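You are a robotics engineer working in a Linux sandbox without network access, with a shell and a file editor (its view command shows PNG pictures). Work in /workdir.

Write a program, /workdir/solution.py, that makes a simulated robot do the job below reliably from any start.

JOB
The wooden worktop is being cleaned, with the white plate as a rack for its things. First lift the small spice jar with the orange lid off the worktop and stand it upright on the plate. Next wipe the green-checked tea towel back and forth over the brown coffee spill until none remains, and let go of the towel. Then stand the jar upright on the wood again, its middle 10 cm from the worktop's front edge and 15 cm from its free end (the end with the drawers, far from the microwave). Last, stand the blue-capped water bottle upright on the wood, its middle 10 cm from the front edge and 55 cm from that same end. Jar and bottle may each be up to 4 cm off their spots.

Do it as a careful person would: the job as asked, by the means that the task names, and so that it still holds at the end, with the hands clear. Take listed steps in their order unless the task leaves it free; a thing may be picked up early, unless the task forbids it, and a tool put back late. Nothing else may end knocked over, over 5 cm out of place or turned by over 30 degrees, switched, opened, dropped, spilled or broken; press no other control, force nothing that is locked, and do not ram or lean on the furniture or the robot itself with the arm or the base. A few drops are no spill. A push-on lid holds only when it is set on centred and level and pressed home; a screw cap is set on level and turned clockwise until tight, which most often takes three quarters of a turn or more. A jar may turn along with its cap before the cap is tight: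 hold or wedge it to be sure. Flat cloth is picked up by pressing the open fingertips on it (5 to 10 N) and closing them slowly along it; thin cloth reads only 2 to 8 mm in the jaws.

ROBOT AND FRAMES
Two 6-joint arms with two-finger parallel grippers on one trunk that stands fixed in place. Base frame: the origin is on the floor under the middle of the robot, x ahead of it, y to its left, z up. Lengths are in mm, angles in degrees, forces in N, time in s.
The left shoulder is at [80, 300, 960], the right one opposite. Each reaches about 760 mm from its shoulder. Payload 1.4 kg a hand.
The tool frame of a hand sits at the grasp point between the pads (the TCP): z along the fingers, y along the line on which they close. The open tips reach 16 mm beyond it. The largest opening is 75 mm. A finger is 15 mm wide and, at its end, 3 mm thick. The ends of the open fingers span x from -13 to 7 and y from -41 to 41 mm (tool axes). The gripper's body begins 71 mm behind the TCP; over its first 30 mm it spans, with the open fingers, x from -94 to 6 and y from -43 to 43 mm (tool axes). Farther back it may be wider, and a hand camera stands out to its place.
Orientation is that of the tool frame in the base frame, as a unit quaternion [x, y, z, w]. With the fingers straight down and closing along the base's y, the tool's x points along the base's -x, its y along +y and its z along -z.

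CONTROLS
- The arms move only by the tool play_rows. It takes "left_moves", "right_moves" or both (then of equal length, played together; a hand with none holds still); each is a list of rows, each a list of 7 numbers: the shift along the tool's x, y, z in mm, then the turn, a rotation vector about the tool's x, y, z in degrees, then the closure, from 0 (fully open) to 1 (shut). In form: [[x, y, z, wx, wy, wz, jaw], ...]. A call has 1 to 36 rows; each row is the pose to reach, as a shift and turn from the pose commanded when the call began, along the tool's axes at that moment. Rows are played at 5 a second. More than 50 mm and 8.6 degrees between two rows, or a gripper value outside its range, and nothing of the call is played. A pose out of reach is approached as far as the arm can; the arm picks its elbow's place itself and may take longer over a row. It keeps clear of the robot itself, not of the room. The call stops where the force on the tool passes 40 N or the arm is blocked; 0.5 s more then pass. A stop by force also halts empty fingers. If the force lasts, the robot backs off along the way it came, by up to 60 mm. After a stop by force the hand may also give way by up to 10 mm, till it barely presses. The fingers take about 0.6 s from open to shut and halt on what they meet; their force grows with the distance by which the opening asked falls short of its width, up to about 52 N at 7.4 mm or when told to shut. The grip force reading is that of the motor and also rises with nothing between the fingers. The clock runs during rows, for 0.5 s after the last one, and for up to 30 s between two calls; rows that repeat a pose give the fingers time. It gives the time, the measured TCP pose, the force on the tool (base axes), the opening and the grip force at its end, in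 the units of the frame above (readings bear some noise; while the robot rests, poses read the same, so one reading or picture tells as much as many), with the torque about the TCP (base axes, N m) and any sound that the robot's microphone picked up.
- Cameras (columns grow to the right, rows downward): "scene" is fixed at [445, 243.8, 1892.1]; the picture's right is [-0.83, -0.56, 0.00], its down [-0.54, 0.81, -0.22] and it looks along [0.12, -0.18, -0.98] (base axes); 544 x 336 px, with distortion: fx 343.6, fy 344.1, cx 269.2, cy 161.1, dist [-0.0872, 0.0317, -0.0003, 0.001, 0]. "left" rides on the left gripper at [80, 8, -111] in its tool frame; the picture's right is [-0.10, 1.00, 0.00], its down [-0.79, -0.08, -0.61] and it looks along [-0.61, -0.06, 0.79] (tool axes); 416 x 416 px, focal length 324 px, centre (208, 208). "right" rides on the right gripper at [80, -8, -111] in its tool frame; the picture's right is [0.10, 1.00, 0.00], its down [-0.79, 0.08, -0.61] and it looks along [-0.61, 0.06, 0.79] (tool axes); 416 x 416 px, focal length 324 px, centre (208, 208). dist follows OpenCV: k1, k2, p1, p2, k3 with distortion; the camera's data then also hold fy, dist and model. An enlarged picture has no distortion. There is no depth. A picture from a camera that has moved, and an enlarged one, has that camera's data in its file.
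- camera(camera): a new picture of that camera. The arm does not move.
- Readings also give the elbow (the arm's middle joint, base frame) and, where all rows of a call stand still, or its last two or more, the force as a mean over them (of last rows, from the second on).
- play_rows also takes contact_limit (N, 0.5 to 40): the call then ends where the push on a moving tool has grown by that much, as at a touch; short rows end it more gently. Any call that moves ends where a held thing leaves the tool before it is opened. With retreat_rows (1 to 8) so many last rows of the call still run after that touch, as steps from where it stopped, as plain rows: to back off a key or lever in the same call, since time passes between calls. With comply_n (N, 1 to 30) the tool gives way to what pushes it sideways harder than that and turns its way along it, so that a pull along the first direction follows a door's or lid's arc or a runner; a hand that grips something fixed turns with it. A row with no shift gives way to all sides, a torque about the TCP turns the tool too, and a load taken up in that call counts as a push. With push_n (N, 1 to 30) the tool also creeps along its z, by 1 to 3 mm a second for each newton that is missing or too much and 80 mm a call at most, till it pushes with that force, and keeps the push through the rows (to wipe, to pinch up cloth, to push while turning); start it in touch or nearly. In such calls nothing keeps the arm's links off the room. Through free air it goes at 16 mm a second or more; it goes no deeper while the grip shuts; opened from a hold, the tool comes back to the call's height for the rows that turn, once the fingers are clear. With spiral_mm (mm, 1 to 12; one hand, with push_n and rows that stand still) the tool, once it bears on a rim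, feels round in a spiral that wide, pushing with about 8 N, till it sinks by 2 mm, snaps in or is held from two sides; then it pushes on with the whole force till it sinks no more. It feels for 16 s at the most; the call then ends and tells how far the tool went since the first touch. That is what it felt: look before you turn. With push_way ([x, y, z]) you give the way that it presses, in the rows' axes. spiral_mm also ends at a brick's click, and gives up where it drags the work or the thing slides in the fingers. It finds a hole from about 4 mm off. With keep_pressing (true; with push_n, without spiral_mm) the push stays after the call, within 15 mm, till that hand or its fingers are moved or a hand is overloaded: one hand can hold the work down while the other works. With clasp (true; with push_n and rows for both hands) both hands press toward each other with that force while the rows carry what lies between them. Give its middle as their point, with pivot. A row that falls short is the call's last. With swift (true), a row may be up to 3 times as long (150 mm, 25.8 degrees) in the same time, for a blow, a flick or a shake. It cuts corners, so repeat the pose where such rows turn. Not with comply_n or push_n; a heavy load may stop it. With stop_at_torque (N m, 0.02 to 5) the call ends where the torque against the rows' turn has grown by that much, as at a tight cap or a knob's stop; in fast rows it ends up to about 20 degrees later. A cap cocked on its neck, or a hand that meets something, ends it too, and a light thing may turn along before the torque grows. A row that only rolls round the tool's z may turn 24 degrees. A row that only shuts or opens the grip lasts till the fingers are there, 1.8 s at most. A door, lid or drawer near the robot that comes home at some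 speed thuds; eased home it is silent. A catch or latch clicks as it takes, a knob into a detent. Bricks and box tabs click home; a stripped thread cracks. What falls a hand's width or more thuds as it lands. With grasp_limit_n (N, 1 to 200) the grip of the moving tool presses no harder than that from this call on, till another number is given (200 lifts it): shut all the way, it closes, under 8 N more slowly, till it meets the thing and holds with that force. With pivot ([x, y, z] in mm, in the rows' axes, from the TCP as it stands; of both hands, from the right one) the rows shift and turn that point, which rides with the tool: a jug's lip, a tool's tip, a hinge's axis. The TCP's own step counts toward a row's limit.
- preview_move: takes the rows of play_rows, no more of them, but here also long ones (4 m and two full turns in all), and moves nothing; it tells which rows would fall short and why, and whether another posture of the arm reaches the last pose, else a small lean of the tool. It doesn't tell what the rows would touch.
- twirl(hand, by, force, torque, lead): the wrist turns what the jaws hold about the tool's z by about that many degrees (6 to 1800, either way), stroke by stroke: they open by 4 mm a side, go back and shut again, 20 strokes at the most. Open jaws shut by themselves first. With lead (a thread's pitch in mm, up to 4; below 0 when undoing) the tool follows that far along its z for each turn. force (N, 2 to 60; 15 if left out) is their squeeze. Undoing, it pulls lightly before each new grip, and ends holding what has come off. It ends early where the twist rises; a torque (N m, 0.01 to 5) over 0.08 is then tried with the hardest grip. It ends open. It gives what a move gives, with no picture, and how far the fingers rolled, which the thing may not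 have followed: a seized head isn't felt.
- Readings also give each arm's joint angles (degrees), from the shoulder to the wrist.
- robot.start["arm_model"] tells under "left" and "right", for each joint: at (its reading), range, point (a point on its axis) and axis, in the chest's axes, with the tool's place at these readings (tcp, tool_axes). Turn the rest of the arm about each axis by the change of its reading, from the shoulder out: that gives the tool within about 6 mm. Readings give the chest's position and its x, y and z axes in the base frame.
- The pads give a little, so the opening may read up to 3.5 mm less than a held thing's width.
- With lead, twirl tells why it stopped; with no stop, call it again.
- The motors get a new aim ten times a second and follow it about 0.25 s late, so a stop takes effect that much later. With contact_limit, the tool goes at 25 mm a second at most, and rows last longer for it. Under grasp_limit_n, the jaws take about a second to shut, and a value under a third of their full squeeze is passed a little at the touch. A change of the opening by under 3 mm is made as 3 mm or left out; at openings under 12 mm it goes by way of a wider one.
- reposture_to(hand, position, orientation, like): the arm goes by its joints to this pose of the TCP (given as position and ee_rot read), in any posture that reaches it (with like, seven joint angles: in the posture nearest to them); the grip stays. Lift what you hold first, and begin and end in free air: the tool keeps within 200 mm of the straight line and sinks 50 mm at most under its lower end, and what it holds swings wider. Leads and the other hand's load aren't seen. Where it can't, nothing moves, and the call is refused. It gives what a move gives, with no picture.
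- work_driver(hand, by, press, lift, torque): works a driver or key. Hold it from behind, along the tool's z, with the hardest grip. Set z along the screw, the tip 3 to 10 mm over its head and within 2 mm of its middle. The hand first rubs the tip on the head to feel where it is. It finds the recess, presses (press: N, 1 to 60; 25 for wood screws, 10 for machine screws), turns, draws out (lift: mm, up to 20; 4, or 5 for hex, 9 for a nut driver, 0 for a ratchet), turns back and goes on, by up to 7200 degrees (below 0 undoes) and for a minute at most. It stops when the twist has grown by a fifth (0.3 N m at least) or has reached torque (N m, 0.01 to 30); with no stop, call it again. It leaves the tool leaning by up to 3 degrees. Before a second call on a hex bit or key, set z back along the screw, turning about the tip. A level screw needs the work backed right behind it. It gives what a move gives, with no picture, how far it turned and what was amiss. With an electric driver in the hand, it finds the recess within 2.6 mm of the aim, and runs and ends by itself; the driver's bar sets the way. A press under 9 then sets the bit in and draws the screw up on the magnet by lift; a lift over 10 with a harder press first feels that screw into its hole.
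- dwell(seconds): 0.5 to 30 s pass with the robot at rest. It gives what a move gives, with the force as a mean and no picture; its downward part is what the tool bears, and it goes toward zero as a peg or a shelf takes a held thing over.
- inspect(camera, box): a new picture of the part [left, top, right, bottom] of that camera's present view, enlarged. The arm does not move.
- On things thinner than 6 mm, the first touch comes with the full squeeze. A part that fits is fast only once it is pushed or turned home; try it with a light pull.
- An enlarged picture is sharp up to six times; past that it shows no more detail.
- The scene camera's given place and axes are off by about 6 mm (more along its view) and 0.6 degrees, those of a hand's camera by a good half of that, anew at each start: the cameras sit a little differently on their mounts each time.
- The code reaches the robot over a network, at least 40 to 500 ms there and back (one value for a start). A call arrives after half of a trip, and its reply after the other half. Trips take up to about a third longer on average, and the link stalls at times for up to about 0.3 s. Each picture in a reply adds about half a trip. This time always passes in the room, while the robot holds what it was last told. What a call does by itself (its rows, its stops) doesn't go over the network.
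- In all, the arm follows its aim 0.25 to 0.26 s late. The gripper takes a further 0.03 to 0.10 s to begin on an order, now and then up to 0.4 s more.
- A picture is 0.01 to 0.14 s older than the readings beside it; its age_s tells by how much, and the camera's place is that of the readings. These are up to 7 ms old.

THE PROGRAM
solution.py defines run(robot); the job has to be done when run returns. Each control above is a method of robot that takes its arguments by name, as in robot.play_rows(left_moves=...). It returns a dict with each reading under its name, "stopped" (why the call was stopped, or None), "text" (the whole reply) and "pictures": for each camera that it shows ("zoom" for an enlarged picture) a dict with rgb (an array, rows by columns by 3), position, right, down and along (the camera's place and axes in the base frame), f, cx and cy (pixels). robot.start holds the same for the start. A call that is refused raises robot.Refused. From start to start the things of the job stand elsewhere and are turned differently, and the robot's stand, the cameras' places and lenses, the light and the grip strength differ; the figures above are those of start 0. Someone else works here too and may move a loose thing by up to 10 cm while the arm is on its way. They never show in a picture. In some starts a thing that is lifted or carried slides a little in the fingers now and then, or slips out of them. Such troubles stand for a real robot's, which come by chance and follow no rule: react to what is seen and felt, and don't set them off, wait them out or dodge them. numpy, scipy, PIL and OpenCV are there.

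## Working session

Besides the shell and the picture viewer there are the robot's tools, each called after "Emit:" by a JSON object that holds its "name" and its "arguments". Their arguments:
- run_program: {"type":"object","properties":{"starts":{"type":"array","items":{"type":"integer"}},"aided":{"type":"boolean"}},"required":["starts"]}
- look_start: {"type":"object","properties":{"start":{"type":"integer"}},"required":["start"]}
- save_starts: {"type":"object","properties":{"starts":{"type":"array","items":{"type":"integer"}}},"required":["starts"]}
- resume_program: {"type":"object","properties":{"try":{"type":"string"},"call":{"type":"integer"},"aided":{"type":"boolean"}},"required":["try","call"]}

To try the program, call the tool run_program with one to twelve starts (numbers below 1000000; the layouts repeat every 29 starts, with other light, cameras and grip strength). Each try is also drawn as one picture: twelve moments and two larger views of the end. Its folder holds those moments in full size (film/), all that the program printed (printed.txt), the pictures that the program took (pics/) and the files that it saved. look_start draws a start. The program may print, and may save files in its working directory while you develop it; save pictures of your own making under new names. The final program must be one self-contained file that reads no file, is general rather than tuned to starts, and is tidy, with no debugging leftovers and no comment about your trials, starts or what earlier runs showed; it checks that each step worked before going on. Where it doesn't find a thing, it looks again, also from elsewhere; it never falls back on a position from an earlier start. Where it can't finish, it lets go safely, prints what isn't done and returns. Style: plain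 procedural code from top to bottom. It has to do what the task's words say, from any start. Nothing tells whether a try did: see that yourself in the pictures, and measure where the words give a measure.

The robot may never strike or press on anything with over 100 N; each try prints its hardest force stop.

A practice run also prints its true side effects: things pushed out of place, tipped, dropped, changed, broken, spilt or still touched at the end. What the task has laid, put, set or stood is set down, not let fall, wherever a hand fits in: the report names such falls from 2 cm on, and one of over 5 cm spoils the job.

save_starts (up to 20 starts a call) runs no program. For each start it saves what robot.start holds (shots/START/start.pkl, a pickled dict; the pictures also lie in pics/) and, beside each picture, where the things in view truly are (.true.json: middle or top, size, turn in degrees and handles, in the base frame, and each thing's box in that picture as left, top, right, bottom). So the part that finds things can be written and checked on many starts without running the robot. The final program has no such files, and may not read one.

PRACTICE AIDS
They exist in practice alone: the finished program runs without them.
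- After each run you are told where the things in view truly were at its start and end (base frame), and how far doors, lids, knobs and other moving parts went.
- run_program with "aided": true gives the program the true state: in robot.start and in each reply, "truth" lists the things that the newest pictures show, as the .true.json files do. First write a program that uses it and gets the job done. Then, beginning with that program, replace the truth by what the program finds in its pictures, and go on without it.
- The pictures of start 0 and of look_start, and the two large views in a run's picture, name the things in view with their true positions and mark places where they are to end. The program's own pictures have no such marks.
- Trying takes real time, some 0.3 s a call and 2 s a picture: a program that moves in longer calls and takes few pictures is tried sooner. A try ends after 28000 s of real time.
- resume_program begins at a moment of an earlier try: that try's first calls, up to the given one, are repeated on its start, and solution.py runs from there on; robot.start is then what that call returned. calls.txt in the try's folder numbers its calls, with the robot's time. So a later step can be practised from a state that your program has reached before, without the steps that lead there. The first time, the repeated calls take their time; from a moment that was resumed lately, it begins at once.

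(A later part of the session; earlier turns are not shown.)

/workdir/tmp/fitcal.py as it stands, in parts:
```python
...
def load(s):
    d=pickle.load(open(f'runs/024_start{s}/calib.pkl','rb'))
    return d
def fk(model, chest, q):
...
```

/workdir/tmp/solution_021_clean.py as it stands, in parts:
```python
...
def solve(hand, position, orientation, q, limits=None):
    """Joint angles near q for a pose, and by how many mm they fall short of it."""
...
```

```bash
cd /workdir && cat > tmp/fitcal2.py <<'EOF'
import sys; sys.path.insert(0,'tmp')
from fitcal import *
def data(s):
    d=load(s); model=d['start']['arm_model']['left']; chest=np.array(d['start']['chest position'])
    Q=[];X=[];L=[];PR=[];RR=[]
    for r in d['rows']:
        jar=[t for t in r['things'] if t['name']=='spice jar']
        if not jar or r['width']<30: continue
        c=np.array(jar[0]['centre'])
        lids=[np.array(t['centre']) for t in r['things'] if t['name']=='lid']
        lid=min(lids,key=lambda l:np.linalg.norm(l-c)) if lids else c*np.nan
        if np.linalg.norm(lid-c)>60: lid=c*np.nan
        Q.append(r['q']);X.append(c);L.append(lid); PR.append(r['reply']['left_position']); RR.append(Rotation.from_quat(r['reply']['left_ee_rot']).as_matrix())
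    q0=np.array(d['start']['left_joint angles'])[J]
    return model,chest,np.array(Q),np.array(X),np.array(L),np.array(PR),np.array(RR),q0,d
if __name__=='__main__':
  for s in (114,85,100,105):
    model,chest,Q,X,L,PR,RR,q0,d=data(s)
    p0,R0,P0,A0=fk(model,chest,q0)
    lev=np.radians(np.cross(A0,p0-P0).T)
    def pred(x,q):
        p,R,P,A=fk(model,chest,q+x[:6])
        return p+R@x[6:9]+x[9:12], p+R@x[12:15]+x[9:12]
    use=Q[:,2]>66
    def res(x):
        out=[]
        for q,c,l in zip(Q[use],X[use],L[use]):
            a,b=pred(x,q); out+=list(a-c); out+=list(np.nan_to_num(b-l))
        return np.r_[out, x[:6]/20, x[9:12]/100]
    x=least_squares(res,np.zeros(15)).x
    print('start',s,'offs',x[:6],'jar',x[6:9],'shift',x[9:12],'lid',x[12:],'restlever',-lev@x[:6], 'kalman',d['rows'][0]['offsets'])
    for q,c,pr in zip(Q,X,PR):
        print(q, c-pred(x,q)[0], 'reach %.0f'%np.linalg.norm(pr-[80,300,960]))
EOF
python3 tmp/fitcal2.py
```

```text
start 114 offs [-0.3  0.3 -0.4  7.  -0.5 -0. ] jar [10.6 -1.5 -3.2] shift [25.3 -1.  -8.1] lid [-27.3   0.3 -26.3] restlever [28.  -0.4 -4.7] kalman [-0.5  0.2  0.9  5.7 -0.9  2. ]
[ 19.   19.6 100.3  -5.4  92.3  -1.2] [0.9 3.1 0.4] reach 534
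[19.  17.6 89.8  8.6 92.3 -1.2] [ 0.6  1.9 -2.3] reach 537
[ -8.2 -17.8 127.5   6.3  89.9  -2.5] [ 0.6 -0.5  0.2] reach 376
[-8.1 14.2 95.9  5.2 90.2 -2.4] [ 0.7 -0.1  2.2] reach 521
[-8.1 33.9 67.6 13.7 90.4 -2.4] [-2.2 -1.9  1.3] reach 605
[-8.5 44.5 50.  20.8 90.4 -2.4] [-8.4 -8.2  1. ] reach 639
[-8.4 55.8 29.1 30.3 90.6 -2.4] [-15.3 -12.2  -0.1] reach 662
[ -8.5 -15.   99.7  31.   90.   -2.5] [0.1 0.2 1.3] reach 416
[-8.1  8.5 77.4 29.  90.5 -2.3] [0.7 0.3 1.4] reach 518
[-8.1 20.7 61.9 32.8 90.5 -2.3] [0.3 0.3 1.7] reach 562
[-8.2 31.2 45.8 38.2 90.8 -2.3] [-5.9 -3.5  1. ] reach 595
[-8.4 42.6 26.1 46.5 90.8 -2.3] [-14.4 -10.9   0.4] reach 617
[ -8.5 -30.7 145.  -26.3  90.1  -2. ] [ 1.7 -1.3  1.4] reach 384
[ -7.9  13.2 108.6 -33.3  90.5  -2. ] [ 0.7 -0.1  2.5] reach 560
[ -7.9  40.9  67.2 -19.5  90.8  -2.1] [-3.6 -2.7  3. ] reach 681
[ -8.2  51.7  48.  -11.3  90.9  -2.2] [-9.1 -7.7  0.4] reach 715
[-8.2 65.7 21.3  1.4 90.9 -2.3] [-16.8 -16.2  -0.3] reach 738
[-8.1  4.7 87.3 51.7 90.9 -2.5] [ 0.2 -0.4  0.1] reach 387
[-7.8 21.2 66.9 55.5 91.  -2.4] [-0.4  0.5  0.7] reach 456
[-7.9 23.9 63.1 56.5 91.  -2.4] [0.3 0.2 0.7] reach 466
[-8.  34.6 46.5 62.4 91.2 -2.3] [-8.2 -2.9  0.6] reach 500
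[-8.3 47.3 23.7 72.3 91.3 -2.2] [-17.6 -10.1  -0.4] reach 524
[  2.7 -14.  118.3  16.4 120.4  18.3] [ 0.9  2.7 -0.1] reach 381
[ -1.   14.2  90.4  15.  117.3  16.3] [1.1 0.3 1.3] reach 509
[ -2.   30.5  67.2  21.4 116.8  15.8] [-0.9 -1.  -0.2] reach 577
[ -2.5  40.8  50.7  27.5 116.2  15.1] [-6.7 -7.5 -0.2] reach 610
[ -2.9  52.7  29.5  36.8 115.9  14.9] [-14.6 -12.4  -0.1] reach 636
[ -3.2 -18.8 123.8  10.4  94.6 -29.4] [ 0.4 -0.  -0.3] reach 383
[ -4.9  13.3  93.4   8.8  93.4 -30.1] [ 0.6 -0.   1.4] reach 524
[ -5.3  33.4  64.8  17.1  93.  -30.7] [-2.9 -1.1  0.3] reach 607
[ -5.7  44.5  46.4  24.3  92.8 -30.9] [-9.9 -7.5 -0.3] reach 641
[ -6.1  56.9  23.5  34.9  92.6 -31. ] [-16.4 -12.7  -0.6] reach 663
[ 47.1 -15.4 124.9   6.1  94.9   0.5] [-1.   0.2 -2.2] reach 394
[45.2 14.9 95.1  5.3 93.1 -0.3] [-0.8 -1.5 -2.5] reach 530
[44.7 33.4 68.2 13.8 92.6 -0.6] [-0.  -0.1 -4. ] reach 608
[44.3 44.4 49.6 21.1 92.4 -0.8] [-3.9 -0.4 -5.1] reach 644
[44.  56.5 27.4 31.4 91.9 -1.4] [-23.4  -8.1  -2.3] reach 668
[ 34.4 -24.  136.7 -18.1  63.5  -7.7] [-1.9 -1.7 -1.8] reach 401
[ 38.   13.7 103.1 -22.1  67.2  -6.9] [ 1.2  1.5 -1.2] reach 560
[ 38.9  36.9  69.4 -12.   68.   -6.6] [ 1.2  1.6 -3.3] reach 660
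[39.  47.3 51.5 -4.4 68.1 -6.6] [-8.1 -2.2 -1.6] reach 694
[39.2 58.6 30.4  5.4 68.1 -6.7] [-24.9  -9.7  -1.4] reach 717
start 85 offs [-0.1  0.3 -0.6  7.2  0.1 -0. ] jar [10.8 -1.8 -3.1] shift [25.9 -0.5 -9.3] lid [-27.2  -0.  -26.1] restlever [27.5 -0.4 -5.9] kalman [-0.2  0.3  0.6  6.  -0.7  2.2]
[ 18.5  19.5 100.6  -5.8  91.5  -1.6] [0.6 0.9 0.4] reach 534
[18.4 17.1 90.1  8.7 91.5 -1.7] [-0.1  0.1 -2.2] reach 535
[ -8.1 -17.8 127.4   6.6  90.4  -2.5] [ 0.8 -0.6  1.3] reach 376
[-7.9 14.1 95.7  5.5 90.5 -2.5] [0.4 0.9 1.6] reach 521
[-8.2 33.9 67.6 13.8 90.5 -2.4] [-2.1 -1.7  1.5] reach 604
[-8.3 44.4 49.7 21.1 90.6 -2.4] [-8.6 -5.   0.5] reach 639
[-8.6 57.  26.5 31.6 90.5 -2.5] [-16.4 -11.7  -0.7] reach 663
[ -8.5 -15.   99.5  31.5  90.   -2.6] [0.4 0.  1.4] reach 415
[-8.2  8.2 77.6 29.1 90.3 -2.5] [1.2 0.1 1.8] reach 516
[-8.1 20.7 61.6 33.  90.3 -2.5] [ 0.4 -0.   1.1] reach 562
[-8.3 31.4 45.2 38.6 90.5 -2.5] [-5.8 -3.3  0.9] reach 595
[-8.6 45.2 20.5 49.3 90.5 -2.5] [-16.2 -10.9  -0.4] reach 619
[ -8.4 -31.1 145.4 -26.7  90.1  -2.1] [ 1.1 -0.9  1.7] reach 383
[ -7.9  13.2 108.5 -33.3  90.7  -2.3] [0.8 0.3 2.6] reach 560
[ -8.   40.9  67.1 -19.7  90.8  -2.4] [-3.4 -2.4  2.2] reach 681
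[ -8.2  51.6  48.1 -11.4  90.9  -2.5] [-9.4 -7.   1.4] reach 715
[-8.4 66.4 19.8  2.  90.9 -2.6] [-17.2 -16.   -1.7] reach 738
[-8.2  4.5 87.9 51.1 90.6 -2.8] [-0.2 -0.8  0.5] reach 387
[-8.  20.7 67.7 54.8 90.7 -2.6] [-0.2  0.6  0.6] reach 456
[-7.9 23.5 63.5 56.3 90.7 -2.6] [-0.   1.  -0.3] reach 465
[-8.2 33.8 47.4 61.8 90.9 -2.5] [-8.3 -3.7 -0.7] reach 499
[-8.4 45.4 27.4 70.3 91.  -2.4] [-16.4  -9.    0.7] reach 523
[  2.8 -14.  118.2  16.6 120.   18.3] [ 0.5  2.2 -1.4] reach 381
[ -0.9  14.1  90.2  15.4 117.2  16.2] [1.4 0.6 1.7] reach 509
[ -2.   30.6  67.   21.7 116.4  15.5] [-1.1 -0.7 -0.1] reach 577
[ -2.6  40.7  50.4  28.1 115.9  15.2] [-6.6 -7.   0. ] reach 610
[ -3.   53.2  27.8  38.  115.8  15. ] [-14.8 -12.4  -0.5] reach 636
[ -3.1 -19.2 124.3  10.   94.5 -29.4] [ 1.   0.5 -0.3] reach 382
[ -4.9  12.1  95.2   7.8  93.1 -30.4] [0.5 1.  1.4] reach 520
[ -5.6  30.6  69.3  15.4  92.6 -30.5] [-0.6 -0.5  0.9] reach 597
[ -5.9  40.7  52.7  21.8  92.6 -30.6] [-7.1 -5.2  0.5] reach 631
[ -6.1  51.4  33.6  30.2  92.7 -31.1] [-13.1  -9.7  -0.9] reach 655
[ 47.  -15.2 125.    6.   94.6   0.1] [ 0.3  1.  -2.5] reach 394
[45.2 15.4 94.3  5.6 93.  -0.6] [-0.6 -0.7 -3.4] reach 532
[44.6 34.  67.4 13.8 92.5 -0.9] [ 0.4 -0.7 -4.1] reach 610
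[44.1 44.4 49.6 21.1 92.2 -1.1] [-3.9 -1.6 -5.3] reach 644
[44.  56.1 28.  31.  91.8 -1.7] [-22.8  -9.   -2.8] reach 667
[ 34.8 -24.  137.1 -18.8  63.9  -7.7] [-2.  -1.3 -1.9] reach 401
[ 37.9  13.4 103.5 -22.8  67.   -6.9] [-0.1  1.4 -1.3] reach 559
[ 38.8  37.2  68.7 -11.7  67.8  -6.9] [ 1.6  1.5 -2.7] reach 661
[39.  47.3 51.2 -4.3 68.  -6.8] [-8.  -2.3 -1.8] reach 694
[39.1 60.7 26.2  7.2 67.8 -6.9] [-27.  -10.8  -2.1] reach 720
start 100 offs [ 0.4  0.6 -0.1 -1.4  1.7  0. ] jar [ 8.4 -0.7  0.1] shift [-7.8 -0.7  2.2] lid [-28.4   0.3 -25. ] restlever [-5.5 -2.3  4. ] kalman [ 0.  -0.1  0.3 -1.8  0.3  0.4]
[ 18.2  20.8 100.4   2.1  88.9  -0.9] [-0.7 -1.1  2.9] reach 512
[18.3 18.3 90.1 15.8 89.  -0.8] [-0.3  0.9  1.6] reach 513
[ -8.2  -9.3 121.9  11.8  89.7  -0.5] [-0.2 -0.9  2.3] reach 384
[-8.3 18.9 91.1 14.1 89.8 -0.5] [-0.4  0.3  2.2] reach 514
[-8.3 35.8 65.8 22.4 89.8 -0.5] [-0.2  0.6  2.3] reach 583
[-8.3 47.2 46.5 30.5 89.8 -0.5] [0.2 0.9 3.5] reach 619
[-8.4 62.4 18.1 43.4 89.6 -0.5] [ 4.1  0.9 -0.6] reach 643
[-8.3 -7.6 95.3 36.3 89.8 -0.4] [-1.1 -1.2  1.5] reach 415
[-8.3 13.4 72.8 37.7 89.7 -0.4] [-1.8  0.2  1.7] reach 504
[-8.3 22.  61.7 40.2 89.7 -0.5] [-1.6  0.4  2.7] reach 536
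[-8.4 33.  44.8 46.1 89.7 -0.5] [-0.8 -0.3  2.5] reach 569
[-8.3 48.2 17.3 58.  89.7 -0.5] [0.8 1.2 4.3] reach 594
[ -8.3 -19.9 140.7 -23.9  89.6  -0.4] [-0.5 -1.1  1.1] reach 398
[ -8.3  17.  105.  -24.8  89.6  -0.5] [-0.9  1.3  2.9] reach 559
[ -8.5  40.4  69.6 -12.7  89.6  -0.5] [-0.5 -0.4  3.3] reach 662
[-8.5 50.8 51.1 -4.7 89.5 -0.5] [-0.1  1.   3.8] reach 697
[-8.4 62.2 28.5  5.7 89.5 -0.4] [0.3 2.  1.7] reach 722
[-8.3 13.  79.1 60.1 89.8 -0.3] [-0.6 -0.5  1.5] reach 387
[-8.3 25.5 62.1 64.6 89.8 -0.4] [-0.6  0.7  2.7] reach 436
[-8.3 26.8 60.1 65.3 89.8 -0.4] [-0.   0.   2.5] reach 441
[-8.3 36.4 45.2 70.6 89.8 -0.4] [0.4 1.  1. ] reach 470
[-8.4 50.4 18.9 81.8 89.7 -0.4] [ 3.2  0.9 -1.5] reach 496
[  1.7  -5.9 112.8  22.  118.4  19.7] [ 0.7  1.2 -0.3] reach 388
[ -1.3  19.   85.4  24.1 116.   17.9] [ 1.1 -0.2  0.5] reach 500
[ -2.2  32.6  65.1  30.5 115.4  17.3] [ 1.2 -0.8  0.4] reach 556
[ -2.5  43.5  47.1  37.5 115.1  17.1] [ 0.9 -0.3  0.8] reach 590
[ -2.8  57.7  20.4  49.1 114.8  16.9] [ 5.3 -0.9 -3.6] reach 616
[ -3.6 -10.6 119.4  14.9  93.4 -27.8] [ 1.2 -0.5  0.3] reach 388
[ -4.9  17.   90.3  16.7  92.5 -28.5] [ 0.9 -0.3  0. ] reach 512
[ -5.4  32.4  68.1  23.5  92.  -28.8] [ 1.1 -0.3  1.4] reach 575
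[ -5.6  43.1  50.1  30.7  91.8 -28.9] [ 1.1 -0.   1.8] reach 611
[ -5.7  54.3  28.9  40.   91.8 -28.9] [ 2.1 -0.3  1.2] reach 636
[ 41.   -9.5 122.5  11.2  88.4  -0.9] [ 0.1  1.2 -1.4] reach 388
[41.7 18.5 91.8 13.9 89.  -0.6] [ 1.7  0.3 -3.8] reach 516
[41.7 35.1 67.1 21.9 89.1 -0.5] [ 0.8 -0.  -5.6] reach 586
[41.9 46.3 48.2 29.6 89.1 -0.5] [ 1.7  1.6 -5.3] reach 621
[41.9 59.8 20.9 42.  89.3 -0.5] [ 3.1 -0.2 -4. ] reach 647
[ 29.2 -16.4 133.1 -12.9  57.7  -6.8] [-1.7 -2.7 -4.5] reach 399
[ 34.3  17.7  99.5 -13.9  62.7  -6. ] [ 0.7 -0.  -4.4] reach 552
[35.7 39.1 67.  -2.9 64.1 -5.7] [ 1.5  0.  -3.1] reach 645
[36.1 50.  48.1  5.1 64.5 -5.7] [ 1.8 -0.5 -3.6] reach 679
[36.4 63.2 21.  17.3 64.8 -5.7] [ 4.1 -0.5 -6.6] reach 704
start 105 offs [-0.2  0.2  0.4 -2.  -1.1 -0. ] jar [ 5.5 -1.1 -0.7] shift [-9.6  1.9  3.3] lid [-31.7   0.3 -24.9] restlever [-6.2  1.8  3.8] kalman [-0.5  0.3  0.2 -2.7 -0.7  2.2]
[ 9.  31.7 84.3  8.5 90.6 -2.6] [0.5 0.8 0.3] reach 559
[ 9.1 30.3 73.2 21.5 90.6 -2.6] [ 0.4  1.6 -0.1] reach 560
[ -7.4  -9.  122.1  11.8  91.2  -2.1] [-0.  -0.1  0.4] reach 383
[-7.6 18.2 92.3 14.2 91.  -2.2] [ 0.2 -1.1 -0.3] reach 508
[-7.7 33.5 69.7 21.4 91.  -2.3] [ 0.5 -1.1 -0.8] reach 573
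[-7.7 43.8 52.5 28.3 91.  -2.3] [-0.3 -1.  -1.4] reach 608
[-7.8 54.7 32.4 37.3 90.9 -2.3] [ 1.9 -1.3 -2.6] reach 633
[-7.4 -7.5 95.6 36.6 91.2 -2.1] [-0.5 -0.4  0.7] reach 412
[-7.5 12.3 74.4 38.1 91.  -2.2] [-0.3 -0.5  0.1] reach 496
[-7.5 19.7 64.8 40.2 91.  -2.2] [-0.2  0.4  0.1] reach 524
[-7.6 30.1 49.4 45.2 90.9 -2.2] [-0.1 -0.  -0.2] reach 558
[-7.6 40.9 30.3 53.1 90.9 -2.2] [-0.4 -0.3 -0.7] reach 583
[ -7.2 -19.5 141.  -24.1  91.3  -2.3] [0.2 0.2 0.6] reach 397
[ -7.5  17.4 105.1 -24.8  90.9  -2.3] [-0.4  0.1  0.4] reach 558
[ -7.6  40.6  69.3 -12.4  90.8  -2.3] [ 0.2  0.1 -0.6] reach 662
[-7.6 50.9 51.3 -4.6 90.8 -2.3] [ 0.   0.4 -0. ] reach 696
[-7.9 63.4 27.5  6.5 90.6 -2.3] [ 5.2 -4.4 -3.8] reach 722
[-7.4 12.9 79.6 60.1 90.7 -1.8] [ 0.5 -0.3 -0.7] reach 385
[-7.4 22.5 66.8 63.2 90.7 -1.9] [ 0.4  0.4 -0.1] reach 424
[-7.4 25.4 62.6 64.5 90.7 -1.9] [-0.2 -0.  -0.2] reach 435
[-7.5 32.8 51.  68.7 90.7 -1.9] [-0.1 -0.1 -1.2] reach 458
[-7.5 43.4 33.  76.2 90.7 -1.9] [ 0.  -0.4 -0.8] reach 483
[  2.3  -5.7 113.2  21.9 119.2  17.7] [0.1 0.7 0.5] reach 386
[ -0.6  19.5  84.9  24.8 117.4  16.1] [ 0.7 -1.4  0.7] reach 500
[ -1.4  32.9  65.1  30.8 116.8  15.6] [ 0.9 -1.9 -0.8] reach 554
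[ -1.9  44.3  46.1  38.3 116.4  15.3] [ 0.4 -2.3 -1. ] reach 589
[ -2.4  57.5  21.6  49.3 115.9  14.9] [ 7.6 -5.6 -3.5] reach 612
[ -3.1 -10.1 119.3  14.8  94.2 -29.9] [-0.2  1.1  0.5] reach 389
[ -4.4  17.6  89.7  17.6  93.5 -30.3] [-0.2 -0.3  0.6] reach 512
[ -4.9  33.   67.2  24.6  93.2 -30.4] [ 0.1 -0.8  0.5] reach 576
[ -5.   43.8  49.   32.   93.  -30.5] [ 0.2 -0.5 -0.8] reach 610
[ -5.4  57.   24.9  42.8  92.7 -30.7] [ 3.9 -2.7 -3.3] reach 635
[ 41.5  -9.2 122.2  11.5  89.4  -3.1] [-0.4  0.1 -1.2] reach 388
[41.9 18.9 91.4 14.3 89.6 -2.9] [-0.2  0.8 -0.4] reach 516
[42.  35.6 66.3 22.6 89.7 -2.8] [-0.1  0.1 -1.3] reach 586
[42.  46.6 47.5 30.5 89.7 -2.8] [-0.9  0.2 -1.8] reach 621
[42.  59.2 25.2 40.4 90.  -2.6] [ 1.8 -3.4 -2.3] reach 644
[ 29.3 -15.8 133.3 -13.4  58.1  -8.9] [-1.2 -1.4 -0.2] reach 401
[ 34.6  16.9 100.5 -13.4  63.2  -7.7] [ 0.7  1.1 -0.6] reach 548
[35.9 37.  70.7 -3.7 64.5 -7.4] [0.9 0.5 0.7] reach 636
[36.4 47.1 53.2  3.5 64.9 -7.3] [ 0.4  0.9 -1.3] reach 671
[36.6 58.3 32.6 13.  65.3 -7.3] [ 0.5 -1.8 -2.7] reach 696
```

```bash
cd /workdir && cat > tmp/fitcal3.py <<'EOF'
import sys; sys.path.insert(0,'tmp')
from fitcal2 import *
def jarpose(x,model,chest,q):
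    p,R,P,A=fk(model,chest,q)
    Rj=R@Rotation.from_rotvec(x[3:6],degrees=True).as_matrix()@R_ref
    return p+R@x[:3],Rj
def obs(c,Rj):
    ax=Rj[:,2]
    return np.r_[c, c+45*ax, np.degrees(np.arccos(np.clip(ax[2],-1,1))), np.degrees(np.arctan2(Rj[1,0],Rj[0,0]))]
for s in map(int,sys.argv[1:]):
    model,chest,Q,X,L,PR,RR,q0,d=data(s)
    rows=[r for r in d['rows'] if r['width']>30]
    tilt=np.array([[t for t in r['things'] if t['name']=='spice jar'][0]['tilt'] for r in rows]); yaw=np.array([[t for t in r['things'] if t['name']=='spice jar'][0]['yaw'] for r in rows])
    Y=np.c_[X,L,tilt,yaw]
    R_ref=RR[0].T@Rotation.from_euler('z',yaw[0],degrees=True).as_matrix()
    def wrap(v):
        v=v.copy(); v[7]=(v[7]+90)%180-90; return np.nan_to_num(v)
    use=Q[:,2]>(72 if s in(114,85) else 45)
    def res(x):
        out=[]
        for q,y in zip(Q[use],Y[use]):
            c,Rj=jarpose(x[9:],model,chest,q+x[:6]); out+=list(wrap(obs(c+x[6:9],Rj)-y))
        return np.r_[out,x[:6]/10]
    x=least_squares(res,np.zeros(15)).x
    print(s,x, np.std(res(x)))
    for q,y in zip(Q,Y):
        def r1(dq):
            c,Rj=jarpose(x[9:],model,chest,q+dq); return np.r_[wrap(obs(c,Rj)-y),(dq-x[:6])/30]
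        f=least_squares(r1,x[:6])
        # linear prediction
        p,R,P,A=fk(model,chest,q+x[:6]); Jm=np.vstack([np.cross(A,p-P).T,A.T])
        lin=np.degrees(np.linalg.solve(Jm,np.r_[x[6:9],0,0,0]))
        print(q,'dq',f.x,'pred',x[:6]+lin,'res %.1f'%np.abs(f.fun[:8]).max(), y[6:])
EOF
python3 tmp/fitcal3.py 114 105
```

```text
114 [-0.5  0.2 -0.   7.1 -1.2 -0.  25.4 -0.4 -5.  11.  -1.7 -0.9 -0.9 -7.4 -0.4] 1.0147996831114845
[ 19.   19.6 100.3  -5.4  92.3  -1.2] dq [-1.8  5.5 -6.5  8.2 -2.2 -1. ] pred [-1.6  5.6 -6.2  7.9 -2.1 -0.6] res 0.0 [ 0. 62.]
[19.  17.6 89.8  8.6 92.3 -1.2] dq [-1.8  6.1 -6.8  8.4 -2.7 -0.5] pred [-1.6  5.7 -6.1  7.7 -2.1 -0.6] res 0.5 [ 2. 62.]
[ -8.2 -17.8 127.5   6.3  89.9  -2.5] dq [ 0.5  5.9 -2.8  3.6 -0.2  0.9] pred [ 0.5  6.2 -3.   4.  -0.4  0.5] res 0.2 [ 1. 87.]
[-8.1 14.2 95.9  5.2 90.2 -2.4] dq [ 0.3  5.  -4.4  5.1 -0.2  0.3] pred [ 0.1  5.8 -5.9  7.4 -0.7  0.3] res 0.5 [ 1. 87.]
[-8.1 33.9 67.6 13.7 90.4 -2.4] dq [ 0.3  5.1 -5.9  6.6 -0.4  0.2] pred [ 0.   6.9 -9.5  9.9 -0.8  0.3] res 0.5 [ 1. 87.]
[-8.5 44.5 50.  20.8 90.4 -2.4] dq [ 0.6  6.1 -9.6 10.8 -0.9  0.7] pred [ -0.    9.  -14.2  12.5  -0.8   0.2] res 0.2 [ 1. 87.]
[-8.4 55.8 29.1 30.3 90.6 -2.4] dq [  0.9   6.1 -10.2  11.4  -0.9  -0.6] pred [ -0.   18.4 -33.6  22.5  -0.8   0.2] res 0.2 [ 1. 86.]
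[ -8.5 -15.   99.7  31.   90.   -2.5] dq [ 0.6  4.9 -2.6  4.8  0.   0.1] pred [ 0.5  5.  -2.3  4.5 -0.3  0.5] res 0.5 [ 1. 87.]
[-8.1  8.5 77.4 29.  90.5 -2.3] dq [ 0.1  5.4 -5.2  6.6 -0.8  0.2] pred [ 0.2  5.6 -5.1  6.8 -0.6  0.3] res 0.5 [ 0. 87.]
[-8.1 20.7 61.9 32.8 90.5 -2.3] dq [ 0.2  7.1 -9.4  9.7 -0.5 -0.1] pred [ 0.1  6.5 -7.6  8.4 -0.7  0.3] res 0.1 [ 1. 87.]
[-8.2 31.2 45.8 38.2 90.8 -2.3] dq [ 0.   5.1 -6.6  8.  -1.6  0.8] pred [  0.1   8.4 -12.   10.9  -0.7   0.3] res 0.1 [ 1. 87.]
[-8.4 42.6 26.1 46.5 90.8 -2.3] dq [ 1.2  5.2 -8.2 10.1 -0.  -0.1] pred [  0.   18.2 -32.2  21.3  -0.7   0.3] res 0.3 [ 1. 87.]
[ -8.5 -30.7 145.  -26.3  90.1  -2. ] dq [ 0.6  7.4 -2.4  1.9 -0.4  0.7] pred [ 0.7  7.6 -2.2  2.   0.   0.1] res 0.1 [27. 88.]
[ -7.9  13.2 108.6 -33.3  90.5  -2. ] dq [ 0.1  5.6 -6.3  8.1 -0.6  0.6] pred [ 0.1  5.7 -5.8  7.3 -0.6  0. ] res 0.3 [26. 88.]
[ -7.9  40.9  67.2 -19.5  90.8  -2.1] dq [ 0.1  6.  -9.3 10.6 -0.9  0.7] pred [ -0.    7.1 -10.5  10.7  -0.7   0. ] res 0.3 [26. 88.]
[ -8.2  51.7  48.  -11.3  90.9  -2.2] dq [ 0.4  6.  -9.6 11.1 -1.   0.8] pred [ -0.1   9.7 -16.2  13.8  -0.7   0. ] res 0.3 [26. 88.]
[-8.2 65.7 21.3  1.4 90.9 -2.3] dq [ 0.9  4.6 -7.1  9.6 -1.5  0.2] pred [ -0.1  37.6 -73.6  43.2  -0.8   0. ] res 1.3 [25. 87.]
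[-8.1  4.7 87.3 51.7 90.9 -2.5] dq [ 0.4  5.4 -4.7  6.3 -0.3  0.9] pred [ 0.3  5.5 -4.7  6.4 -0.8  0.6] res 0.3 [29. 89.]
[-7.8 21.2 66.9 55.5 91.  -2.4] dq [ 0.2  6.9 -8.7  9.1 -0.2  0.7] pred [ 0.1  6.4 -7.5  8.4 -0.9  0.5] res 0.2 [29. 89.]
[-7.9 23.9 63.1 56.5 91.  -2.4] dq [ 0.2  7.1 -9.3  9.4 -0.4  0.7] pred [ 0.1  6.7 -8.2  8.8 -0.9  0.5] res 0.3 [29. 89.]
[-8.  34.6 46.5 62.4 91.2 -2.3] dq [ 0.3  5.9 -8.5  9.7 -0.6  0.7] pred [  0.1   8.7 -12.8  11.4  -0.9   0.5] res 0.3 [29. 89.]
[-8.3 47.3 23.7 72.3 91.3 -2.2] dq [ 1.   3.  -3.9  8.2 -0.5  0.9] pred [  0.   23.4 -43.1  27.   -0.9   0.5] res 0.2 [29. 89.]
[  2.7 -14.  118.3  16.4 120.4  18.3] dq [-1.2  5.3 -2.5  3.5 -2.1 -0.1] pred [-0.6  5.9 -3.1  4.5 -1.3 -0.1] res 0.5 [  1. 112.]
[ -1.   14.2  90.4  15.  117.3  16.3] dq [-0.4  5.6 -6.   7.1 -1.6  0.2] pred [-0.3  5.9 -6.1  7.5 -1.   0.1] res 0.5 [  1. 112.]
[ -2.   30.5  67.2  21.4 116.8  15.8] dq [ 0.1  5.4 -6.2  6.7 -0.8 -0.7] pred [-0.3  6.9 -9.2  9.6 -1.   0.1] res 0.3 [  1. 112.]
[ -2.5  40.8  50.7  27.5 116.2  15.1] dq [ 0.3  5.2 -7.3  8.9 -2.   0.2] pred [ -0.3   8.8 -13.5  12.   -1.    0.1] res 0.1 [  1. 111.]
[ -2.9  52.7  29.5  36.8 115.9  14.9] dq [ 0.7  2.8 -3.4  7.4 -1.6  0.5] pred [ -0.3  17.7 -32.   21.6  -1.    0.1] res 0.5 [  1. 111.]
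[ -3.2 -18.8 123.8  10.4  94.6 -29.4] dq [-0.1  6.4 -3.8  5.4 -0.8  0.3] pred [-0.   6.1 -2.8  4.  -0.8  0.2] res 0.4 [25. 69.]
[ -4.9  13.3  93.4   8.8  93.4 -30.1] dq [ 0.2  6.  -6.7  8.  -0.   0.6] pred [-0.1  5.8 -5.9  7.4 -0.8  0.2] res 0.4 [25. 70.]
[ -5.3  33.4  64.8  17.1  93.  -30.7] dq [  0.1   6.9 -10.3  11.1  -0.7   0.3] pred [-0.1  7.1 -9.8 10.  -0.9  0.2] res 0.1 [25. 69.]
[ -5.7  44.5  46.4  24.3  92.8 -30.9] dq [  0.5   6.7 -10.9  12.   -0.6   0.7] pred [ -0.1   9.7 -15.5  13.1  -0.9   0.2] res 0.4 [25. 69.]
[ -6.1  56.9  23.5  34.9  92.6 -31. ] dq [ 0.8  2.2 -2.3  7.  -1.5 -0.1] pred [ -0.1  27.4 -52.   31.9  -0.9   0.2] res 0.1 [25. 68.]
[ 47.1 -15.4 124.9   6.1  94.9   0.5] dq [-4.4  4.3 -1.3  4.  -4.8 -1.9] pred [-4.4  4.4 -1.9  4.6 -4.5 -2.2] res 0.5 [ 1. 37.]
[45.2 14.9 95.1  5.3 93.1 -0.3] dq [-2.7  4.6 -4.1  6.7 -3.2 -1.2] pred [-3.   4.3 -4.1  7.  -3.3 -1.4] res 0.1 [ 1. 37.]
[44.7 33.4 68.2 13.8 92.6 -0.6] dq [-2.2  5.6 -6.9  8.8 -2.3 -1.5] pred [-2.6  5.1 -6.6  8.8 -2.9 -1.1] res 0.2 [ 1. 37.]
[44.3 44.4 49.6 21.1 92.4 -0.8] dq [-2.   6.  -7.9  9.3 -2.7 -0.8] pred [ -2.4   6.7 -10.2  10.8  -2.8  -1. ] res 0.5 [ 1. 37.]
[44.  56.5 27.4 31.4 91.9 -1.4] dq [ 0.1  5.8 -9.2 10.8 -1.1 -0.4] pred [ -2.3  14.9 -27.1  19.5  -2.7  -1. ] res 0.5 [ 1. 36.]
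[ 34.4 -24.  136.7 -18.1  63.5  -7.7] dq [-3.2  6.  -2.4  4.5 -3.6 -0.4] pred [-3.9  5.8 -2.2  4.  -4.5 -0.8] res 0.2 [21. 18.]
[ 38.   13.7 103.1 -22.1  67.2  -6.9] dq [-2.4  4.9 -5.1  8.5 -2.6 -2.3] pred [-2.7  4.8 -4.6  7.4 -3.3 -0.5] res 0.6 [20. 18.]
[ 38.9  36.9  69.4 -12.   68.   -6.6] dq [-2.4  6.  -8.   9.7 -2.9 -0.2] pred [-2.3  5.6 -7.7  9.6 -2.9 -0.4] res 0.2 [21. 18.]
[39.  47.3 51.5 -4.4 68.1 -6.6] dq [ -1.3   6.4 -10.1  11.9  -1.8  -0.2] pred [ -2.1   7.2 -11.3  11.6  -2.8  -0.4] res 0.6 [20. 18.]
[39.2 58.6 30.4  5.4 68.1 -6.7] dq [ -0.1   8.5 -14.9  14.1  -2.1  -0. ] pred [ -2.1  14.1 -25.6  18.9  -2.7  -0.4] res 0.7 [20. 16.]
105 [-0.2  0.2  0.2 -2.2 -1.1 -0.  -9.7  2.   2.6  6.6 -1.1 -1.1 -0.9  1.8  0.2] 0.5847021179228147
[ 9.  31.7 84.3  8.5 90.6 -2.6] dq [-0.4 -2.1  3.  -2.6 -1.4 -0.1] pred [-0.2 -2.1  3.3 -2.9 -1.1 -0. ] res 0.0 [  0. -54.]
[ 9.1 30.3 73.2 21.5 90.6 -2.6] dq [-0.2 -2.4  3.7 -3.4 -0.6 -0.8] pred [-0.2 -2.3  3.5 -2.9 -1.1 -0. ] res 0.1 [  1. -54.]
[ -7.4  -9.  122.1  11.8  91.2  -2.1] dq [-0.9 -2.   1.5 -1.3 -1.9 -0.6] pred [-0.8 -2.   1.5 -1.2 -1.6 -0.4] res 0.5 [  0. -37.]
[-7.6 18.2 92.3 14.2 91.  -2.2] dq [-0.7 -2.   2.6 -2.5 -1.9 -0.2] pred [-0.6 -1.9  2.5 -2.3 -1.4 -0.3] res 0.4 [  0. -37.]
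[-7.7 33.5 69.7 21.4 91.  -2.3] dq [-0.6 -2.1  3.6 -3.3 -1.7 -0.3] pred [-0.6 -2.2  3.5 -3.  -1.4 -0.2] res 0.5 [  0. -37.]
[-7.7 43.8 52.5 28.3 91.  -2.3] dq [-0.6 -2.9  5.3 -4.2 -1.7 -0.3] pred [-0.5 -2.9  5.  -3.9 -1.4 -0.2] res 0.0 [  0. -37.]
[-7.8 54.7 32.4 37.3 90.9 -2.3] dq [-0.5 -3.5  6.9 -5.  -1.6 -0.3] pred [-0.5 -5.3 10.1 -6.5 -1.4 -0.2] res 0.0 [  0. -37.]
[-7.4 -7.5 95.6 36.6 91.2 -2.1] dq [-0.9 -1.8  1.4 -1.5 -1.9 -0.6] pred [-0.8 -1.6  1.2 -1.3 -1.6 -0.4] res 0.5 [  0. -37.]
[-7.5 12.3 74.4 38.1 91.  -2.2] dq [-0.8 -2.1  2.5 -2.4 -1.9 -0.2] pred [-0.7 -1.8  2.1 -2.1 -1.5 -0.3] res 0.4 [  0. -37.]
[-7.5 19.7 64.8 40.2 91.  -2.2] dq [-0.8 -2.2  3.  -2.7 -1.7 -0.5] pred [-0.6 -2.   2.7 -2.4 -1.4 -0.3] res 0.5 [  0. -37.]
[-7.6 30.1 49.4 45.2 90.9 -2.2] dq [-0.7 -2.7  4.1 -3.4 -1.6 -0.4] pred [-0.6 -2.5  4.  -3.2 -1.4 -0.2] res 0.0 [  0. -37.]
[-7.6 40.9 30.3 53.1 90.9 -2.2] dq [-0.6 -3.7  6.5 -4.3 -1.5 -0.4] pred [-0.6 -4.7  8.5 -5.5 -1.4 -0.2] res 0.5 [  0. -37.]
[ -7.2 -19.5 141.  -24.1  91.3  -2.3] dq [-0.9 -2.6  1.2 -0.5 -1.5 -0.1] pred [-0.9 -2.4  1.3 -0.6 -1.8 -0.1] res 0.3 [ 27. -40.]
[ -7.5  17.4 105.1 -24.8  90.9  -2.3] dq [-0.8 -1.9  2.1 -1.7 -1.8  0.7] pred [-0.6 -1.9  2.4 -2.3 -1.5 -0. ] res 0.5 [ 27. -40.]
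[ -7.6  40.6  69.3 -12.4  90.8  -2.3] dq [-0.7 -2.1  3.5 -3.  -1.7  0.9] pred [-0.5 -2.3  3.9 -3.3 -1.4 -0. ] res 0.1 [ 27. -40.]
[-7.6 50.9 51.3 -4.6 90.8 -2.3] dq [-0.7 -2.8  4.9 -3.9 -1.7  0.9] pred [-0.5 -3.1  5.6 -4.3 -1.4 -0. ] res 0.1 [ 27. -40.]
[-7.9 63.4 27.5  6.5 90.6 -2.3] dq [ 0.1 -3.   6.8 -5.4 -0.6 -0.2] pred [-0.5 -7.5 14.8 -9.  -1.4 -0. ] res 0.5 [ 27. -40.]
[-7.4 12.9 79.6 60.1 90.7 -1.8] dq [-0.5 -2.2  2.8 -2.7 -0.9 -0.2] pred [-0.7 -1.8  2.2 -2.1 -1.3 -0.5] res 0.4 [ 28. -40.]
[-7.4 22.5 66.8 63.2 90.7 -1.9] dq [-0.6 -2.2  3.  -2.7 -0.9 -0.1] pred [-0.6 -2.1  2.9 -2.5 -1.3 -0.4] res 0.4 [ 28. -40.]
[-7.4 25.4 62.6 64.5 90.7 -1.9] dq [-0.5 -2.   2.9 -2.4 -0.6 -0.1] pred [-0.6 -2.2  3.1 -2.7 -1.3 -0.4] res 0.3 [ 28. -40.]
[-7.5 32.8 51.  68.7 90.7 -1.9] dq [-0.5 -2.6  4.2 -3.3 -0.7 -0.2] pred [-0.6 -2.6  4.2 -3.3 -1.3 -0.4] res 0.1 [ 28. -40.]
[-7.5 43.4 33.  76.2 90.7 -1.9] dq [-0.5 -4.5  8.2 -5.6 -0.9 -0.1] pred [-0.6 -4.4  8.1 -5.3 -1.3 -0.4] res 0.4 [ 28. -40.]
[  2.3  -5.7 113.2  21.9 119.2  17.7] dq [-1.  -2.1  1.6 -1.4 -2.1 -0.7] pred [-0.5 -2.   1.6 -1.5 -1.3 -0.2] res 0.5 [  0. -13.]
[ -0.6  19.5  84.9  24.8 117.4  16.1] dq [-0.4 -2.2  2.9 -2.9 -1.4 -0. ] pred [-0.5 -2.   2.7 -2.5 -1.3 -0.2] res 0.5 [  0. -12.]
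[ -1.4  32.9  65.1  30.8 116.8  15.6] dq [-0.4 -2.3  3.8 -3.4 -1.4 -0. ] pred [-0.5 -2.4  3.8 -3.2 -1.3 -0.2] res 0.0 [  0. -12.]
[ -1.9  44.3  46.1  38.3 116.4  15.3] dq [-0.5 -3.3  5.9 -4.4 -1.7  0.2] pred [-0.4 -3.4  5.9 -4.4 -1.3 -0.2] res 0.4 [  0. -12.]
[ -2.4  57.5  21.6  49.3 115.9  14.9] dq [-0.1 -3.4  7.4 -6.  -1.9 -0.4] pred [ -0.4 -11.9  23.5 -13.4  -1.3  -0.2] res 0.1 [  0. -13.]
[ -3.1 -10.1 119.3  14.8  94.2 -29.9] dq [-0.9 -2.2  1.7 -1.5 -1.8 -0.6] pred [-0.7 -2.   1.4 -1.2 -1.5 -0.3] res 0.4 [ 25. -51.]
[ -4.4  17.6  89.7  17.6  93.5 -30.3] dq [-0.5 -2.   2.4 -2.  -1.5 -0.6] pred [-0.6 -1.9  2.5 -2.3 -1.4 -0.2] res 0.4 [ 25. -51.]
[ -4.9  33.   67.2  24.6  93.2 -30.4] dq [-0.2 -2.3  3.7 -3.3 -0.6 -0.1] pred [-0.5 -2.3  3.6 -3.1 -1.3 -0.2] res 0.4 [ 25. -50.]
[ -5.   43.8  49.   32.   93.  -30.5] dq [-0.3 -2.9  5.3 -4.2 -0.8  0.3] pred [-0.5 -3.1  5.4 -4.1 -1.3 -0.2] res 0.4 [ 25. -50.]
[ -5.4  57.   24.9  42.8  92.7 -30.7] dq [-0.2  0.6 -1.4  0.6 -1.1 -0.1] pred [-0.5 -8.5 16.6 -9.8 -1.3 -0.2] res 0.4 [ 25. -51.]
[ 41.5  -9.2 122.2  11.5  89.4  -3.1] dq [ 0.7 -1.9  1.5 -1.4 -0.5  0.2] pred [ 0.8 -1.8  1.3 -1.3 -0.2  0.5] res 0.0 [  0. -88.]
[41.9 18.9 91.4 14.3 89.6 -2.9] dq [ 0.3 -1.7  2.2 -2.1 -0.8  0.1] pred [ 0.5 -1.7  2.3 -2.3 -0.5  0.4] res 0.5 [  0. -88.]
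[42.  35.6 66.3 22.6 89.7 -2.8] dq [ 0.4 -2.   3.6 -3.2 -0.7 -0. ] pred [ 0.4 -2.1  3.4 -3.  -0.6  0.3] res 0.5 [  0. -88.]
[42.  46.6 47.5 30.5 89.7 -2.8] dq [ 0.3 -2.7  5.  -3.9 -0.9  0.1] pred [ 0.4 -2.9  5.2 -4.  -0.6  0.3] res 0.4 [  0. -88.]
[42.  59.2 25.2 40.4 90.  -2.6] dq [ 0.4 -2.1  4.1 -3.3 -1.  -0.2] pred [ 0.3 -7.6 15.  -9.1 -0.6  0.3] res 0.2 [  1. -88.]
[ 29.3 -15.8 133.3 -13.4  58.1  -8.9] dq [ 1.2 -2.5  1.3 -0.4  0.7 -0. ] pred [ 0.5 -2.2  1.4 -1.  -0.4  0.2] res 0.3 [  22. -109.]
[ 34.6  16.9 100.5 -13.4  63.2  -7.7] dq [ 0.6 -2.   2.6 -2.4  0.4 -0.8] pred [ 0.4 -1.8  2.4 -2.3 -0.5  0.1] res 0.4 [  22. -109.]
[35.9 37.  70.7 -3.7 64.5 -7.4] dq [ 0.5 -2.3  3.5 -3.2  0.3 -0.8] pred [ 0.3 -2.1  3.6 -3.2 -0.6  0.1] res 0.4 [  22. -109.]
[36.4 47.1 53.2  3.5 64.9 -7.3] dq [ 0.5 -2.6  4.1 -2.4  0.3 -1.2] pred [ 0.3 -2.8  5.  -4.  -0.6  0.1] res 0.5 [  21. -109.]
[36.6 58.3 32.6 13.  65.3 -7.3] dq [ 0.3 -2.9  5.5 -3.6 -0.8  0.4] pred [ 0.2 -5.3 10.2 -6.7 -0.6  0.1] res 0.5 [  21. -109.]
```

```bash
cd /workdir && cat > tmp/fitcal4.py <<'EOF'
import sys; sys.path.insert(0,'tmp')
from fitcal2 import *
def jac(model,chest,q):
    p,R,P,A=fk(model,chest,q); return p,R,np.vstack([np.cross(A,p-P).T,A.T])
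def true_pose(model,chest,q,x,mode,norm,cap):
    delta,s,w=x[:6],x[6:9],np.radians(x[9:12])
    # exact: undo with the rigid transform
    p,R,Jm=jac(model,chest,q+delta)
    shift=s+np.cross(w,p-np.array([60,300,960.]))
    if mode=='read':
        dq=np.degrees(np.linalg.solve(Jm,np.r_[shift,w]))
        k=min(1,cap/np.linalg.norm(dq,norm))
        return p+k*shift, Rotation.from_rotvec(k*w).as_matrix()@R,k
    if mode=='true':   # q_read = q_true - delta - k*J(q_true)^-1 twist
        dq=np.zeros(6)
        for _ in range(12):
            p1,R1,J1=jac(model,chest,q+delta+dq)
            d=np.degrees(np.linalg.solve(J1,np.r_[shift,w])); k=min(1,cap/np.linalg.norm(d,norm)); dq=0.3*dq+0.7*k*d
        p1,R1,_=jac(model,chest,q+delta+dq); return p1,R1,k
    if mode=='lin':
        d=np.degrees(np.linalg.solve(Jm,np.r_[shift,w])); k=min(1,cap/np.linalg.norm(d,norm))
        p1,R1,_=jac(model,chest,q+delta+k*d); return p1,R1,k
if __name__=='__main__':
  for mode,norm in (('read',np.inf),('lin',np.inf),('true',np.inf),('true',2),('lin',2)):
    for s in (114,85,100,105):
        model,chest,Q,X,L,PR,RR,q0,d=data(s)
        def res(x):
            out=[]
            for q,c,l in zip(Q,X,L):
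                p,R,k=true_pose(model,chest,q,x,mode,norm,x[18]); out+=list(p+R@x[12:15]-c)+list(np.nan_to_num(p+R@x[15:18]-l))
            return np.r_[out,x[:6]/3,x[9:12]/3,(x[18]-9)/5]
        x0=np.zeros(19); x0[18]=9; x0[3]=7 if s in(114,85) else -2; x0[6]=25 if s in(114,85) else -9
        f=least_squares(res,x0,max_nfev=25); x=f.x
        print(mode,norm,s,'rms %.2f max %.1f'%(np.std(f.fun),abs(f.fun).max()),'delta',x[:6],'s',x[6:9],'w',x[9:12],'cap %.1f'%x[18],flush=True)
EOF
time python3 tmp/fitcal4.py
```

```text
read inf 114 rms 0.81 max 2.5 delta [ 1.1  0.7  0.2  6.6 -1.6  0. ] s [25.8  0.7 -4.8] w [ 0.4 -0.7  1.6] cap 8.5
read inf 85 rms 0.73 max 2.4 delta [ 1.1  0.7  0.2  6.5 -1.1 -0. ] s [26.2  0.8 -4.8] w [ 0.4 -0.7  1.5] cap 8.6
read inf 100 rms 1.18 max 4.3 delta [ 0.2  0.7  0.6 -1.7  0.6  0. ] s [-7.   0.3  6.3] w [ 0.7 -0.3  0. ] cap 6.6
read inf 105 rms 0.62 max 1.9 delta [ 0.3  0.5  0.2 -2.2 -1.   0. ] s [-9.7  2.1  2.9] w [ 0.  -0.2  0.5] cap 7.7
lin inf 114 rms 0.84 max 2.6 delta [ 1.1  0.7  0.2  6.3 -1.3  0. ] s [25.1 -0.  -4.4] w [ 0.4 -0.7  1.6] cap 8.7
lin inf 85 rms 0.76 max 2.5 delta [ 1.2  0.8  0.2  6.2 -0.8  0. ] s [25.5  0.1 -4.5] w [ 0.4 -0.7  1.5] cap 8.8
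lin inf 100 rms 1.18 max 4.3 delta [ 0.2  0.6  0.7 -1.8  0.7 -0. ] s [-7.   0.3  6.5] w [ 0.7 -0.3  0. ] cap 6.1
lin inf 105 rms 0.62 max 1.8 delta [ 0.3  0.3  0.4 -2.4 -1.   0. ] s [-9.7  2.2  3.7] w [ 0.  -0.1  0.5] cap 6.8
true inf 114 rms 1.29 max 4.1 delta [ 0.7  0.6  0.8  5.8 -1.9  0. ] s [25.4  2.8 -5.4] w [ 0.4 -0.7  1.3] cap 9.1
true inf 85 rms 1.24 max 3.3 delta [ 0.8  0.6  0.8  5.6 -1.5 -0. ] s [25.5  3.1 -5.1] w [ 0.4 -0.7  1.2] cap 9.1
true inf 100 rms 1.11 max 4.0 delta [ 0.2  1.1  0.4 -1.5  0.6  0. ] s [-7.   0.4  3.9] w [ 0.5 -0.7  0. ] cap 5.5
true inf 105 rms 0.64 max 1.9 delta [ 0.3  0.5  0.2 -2.1 -1.1  0. ] s [-9.6  1.9  2.7] w [-0.  -0.3  0.6] cap 5.8
true 2 114 rms 1.31 max 4.1 delta [ 0.7  0.6  0.7  5.8 -1.9  0. ] s [25.4  2.8 -5.6] w [ 0.4 -0.7  1.3] cap 11.2
true 2 85 rms 1.26 max 3.5 delta [ 0.8  0.6  0.8  5.7 -1.4  0. ] s [25.6  3.2 -5.1] w [ 0.4 -0.7  1.1] cap 11.3
true 2 100 rms 1.11 max 3.9 delta [ 0.2  1.1  0.4 -1.5  0.6  0. ] s [-6.9  0.4  3.9] w [ 0.5 -0.8  0. ] cap 7.1
true 2 105 rms 0.64 max 1.9 delta [ 0.3  0.6  0.1 -2.1 -1.2 -0. ] s [-9.6  1.9  2.5] w [-0.  -0.3  0.6] cap 7.2
lin 2 114 rms 0.87 max 2.7 delta [ 1.2  0.7  0.2  6.3 -1.2  0. ] s [25.2  0.1 -4.3] w [ 0.4 -0.6  1.6] cap 10.9
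lin 2 85 rms 0.79 max 2.6 delta [ 1.2  0.8  0.2  6.2 -0.7  0. ] s [25.6  0.3 -4.5] w [ 0.4 -0.7  1.5] cap 10.9
lin 2 100 rms 1.18 max 4.3 delta [ 0.2  0.6  0.7 -1.8  0.7  0. ] s [-6.9  0.4  6.5] w [ 0.7 -0.3  0. ] cap 7.6
lin 2 105 rms 0.62 max 1.8 delta [ 0.3  0.3  0.4 -2.4 -1.  -0. ] s [-9.7  2.2  3.9] w [ 0.  -0.1  0.5] cap 8.4
real	5m52.643s
user	5m49.575s
sys	0m0.097s
```

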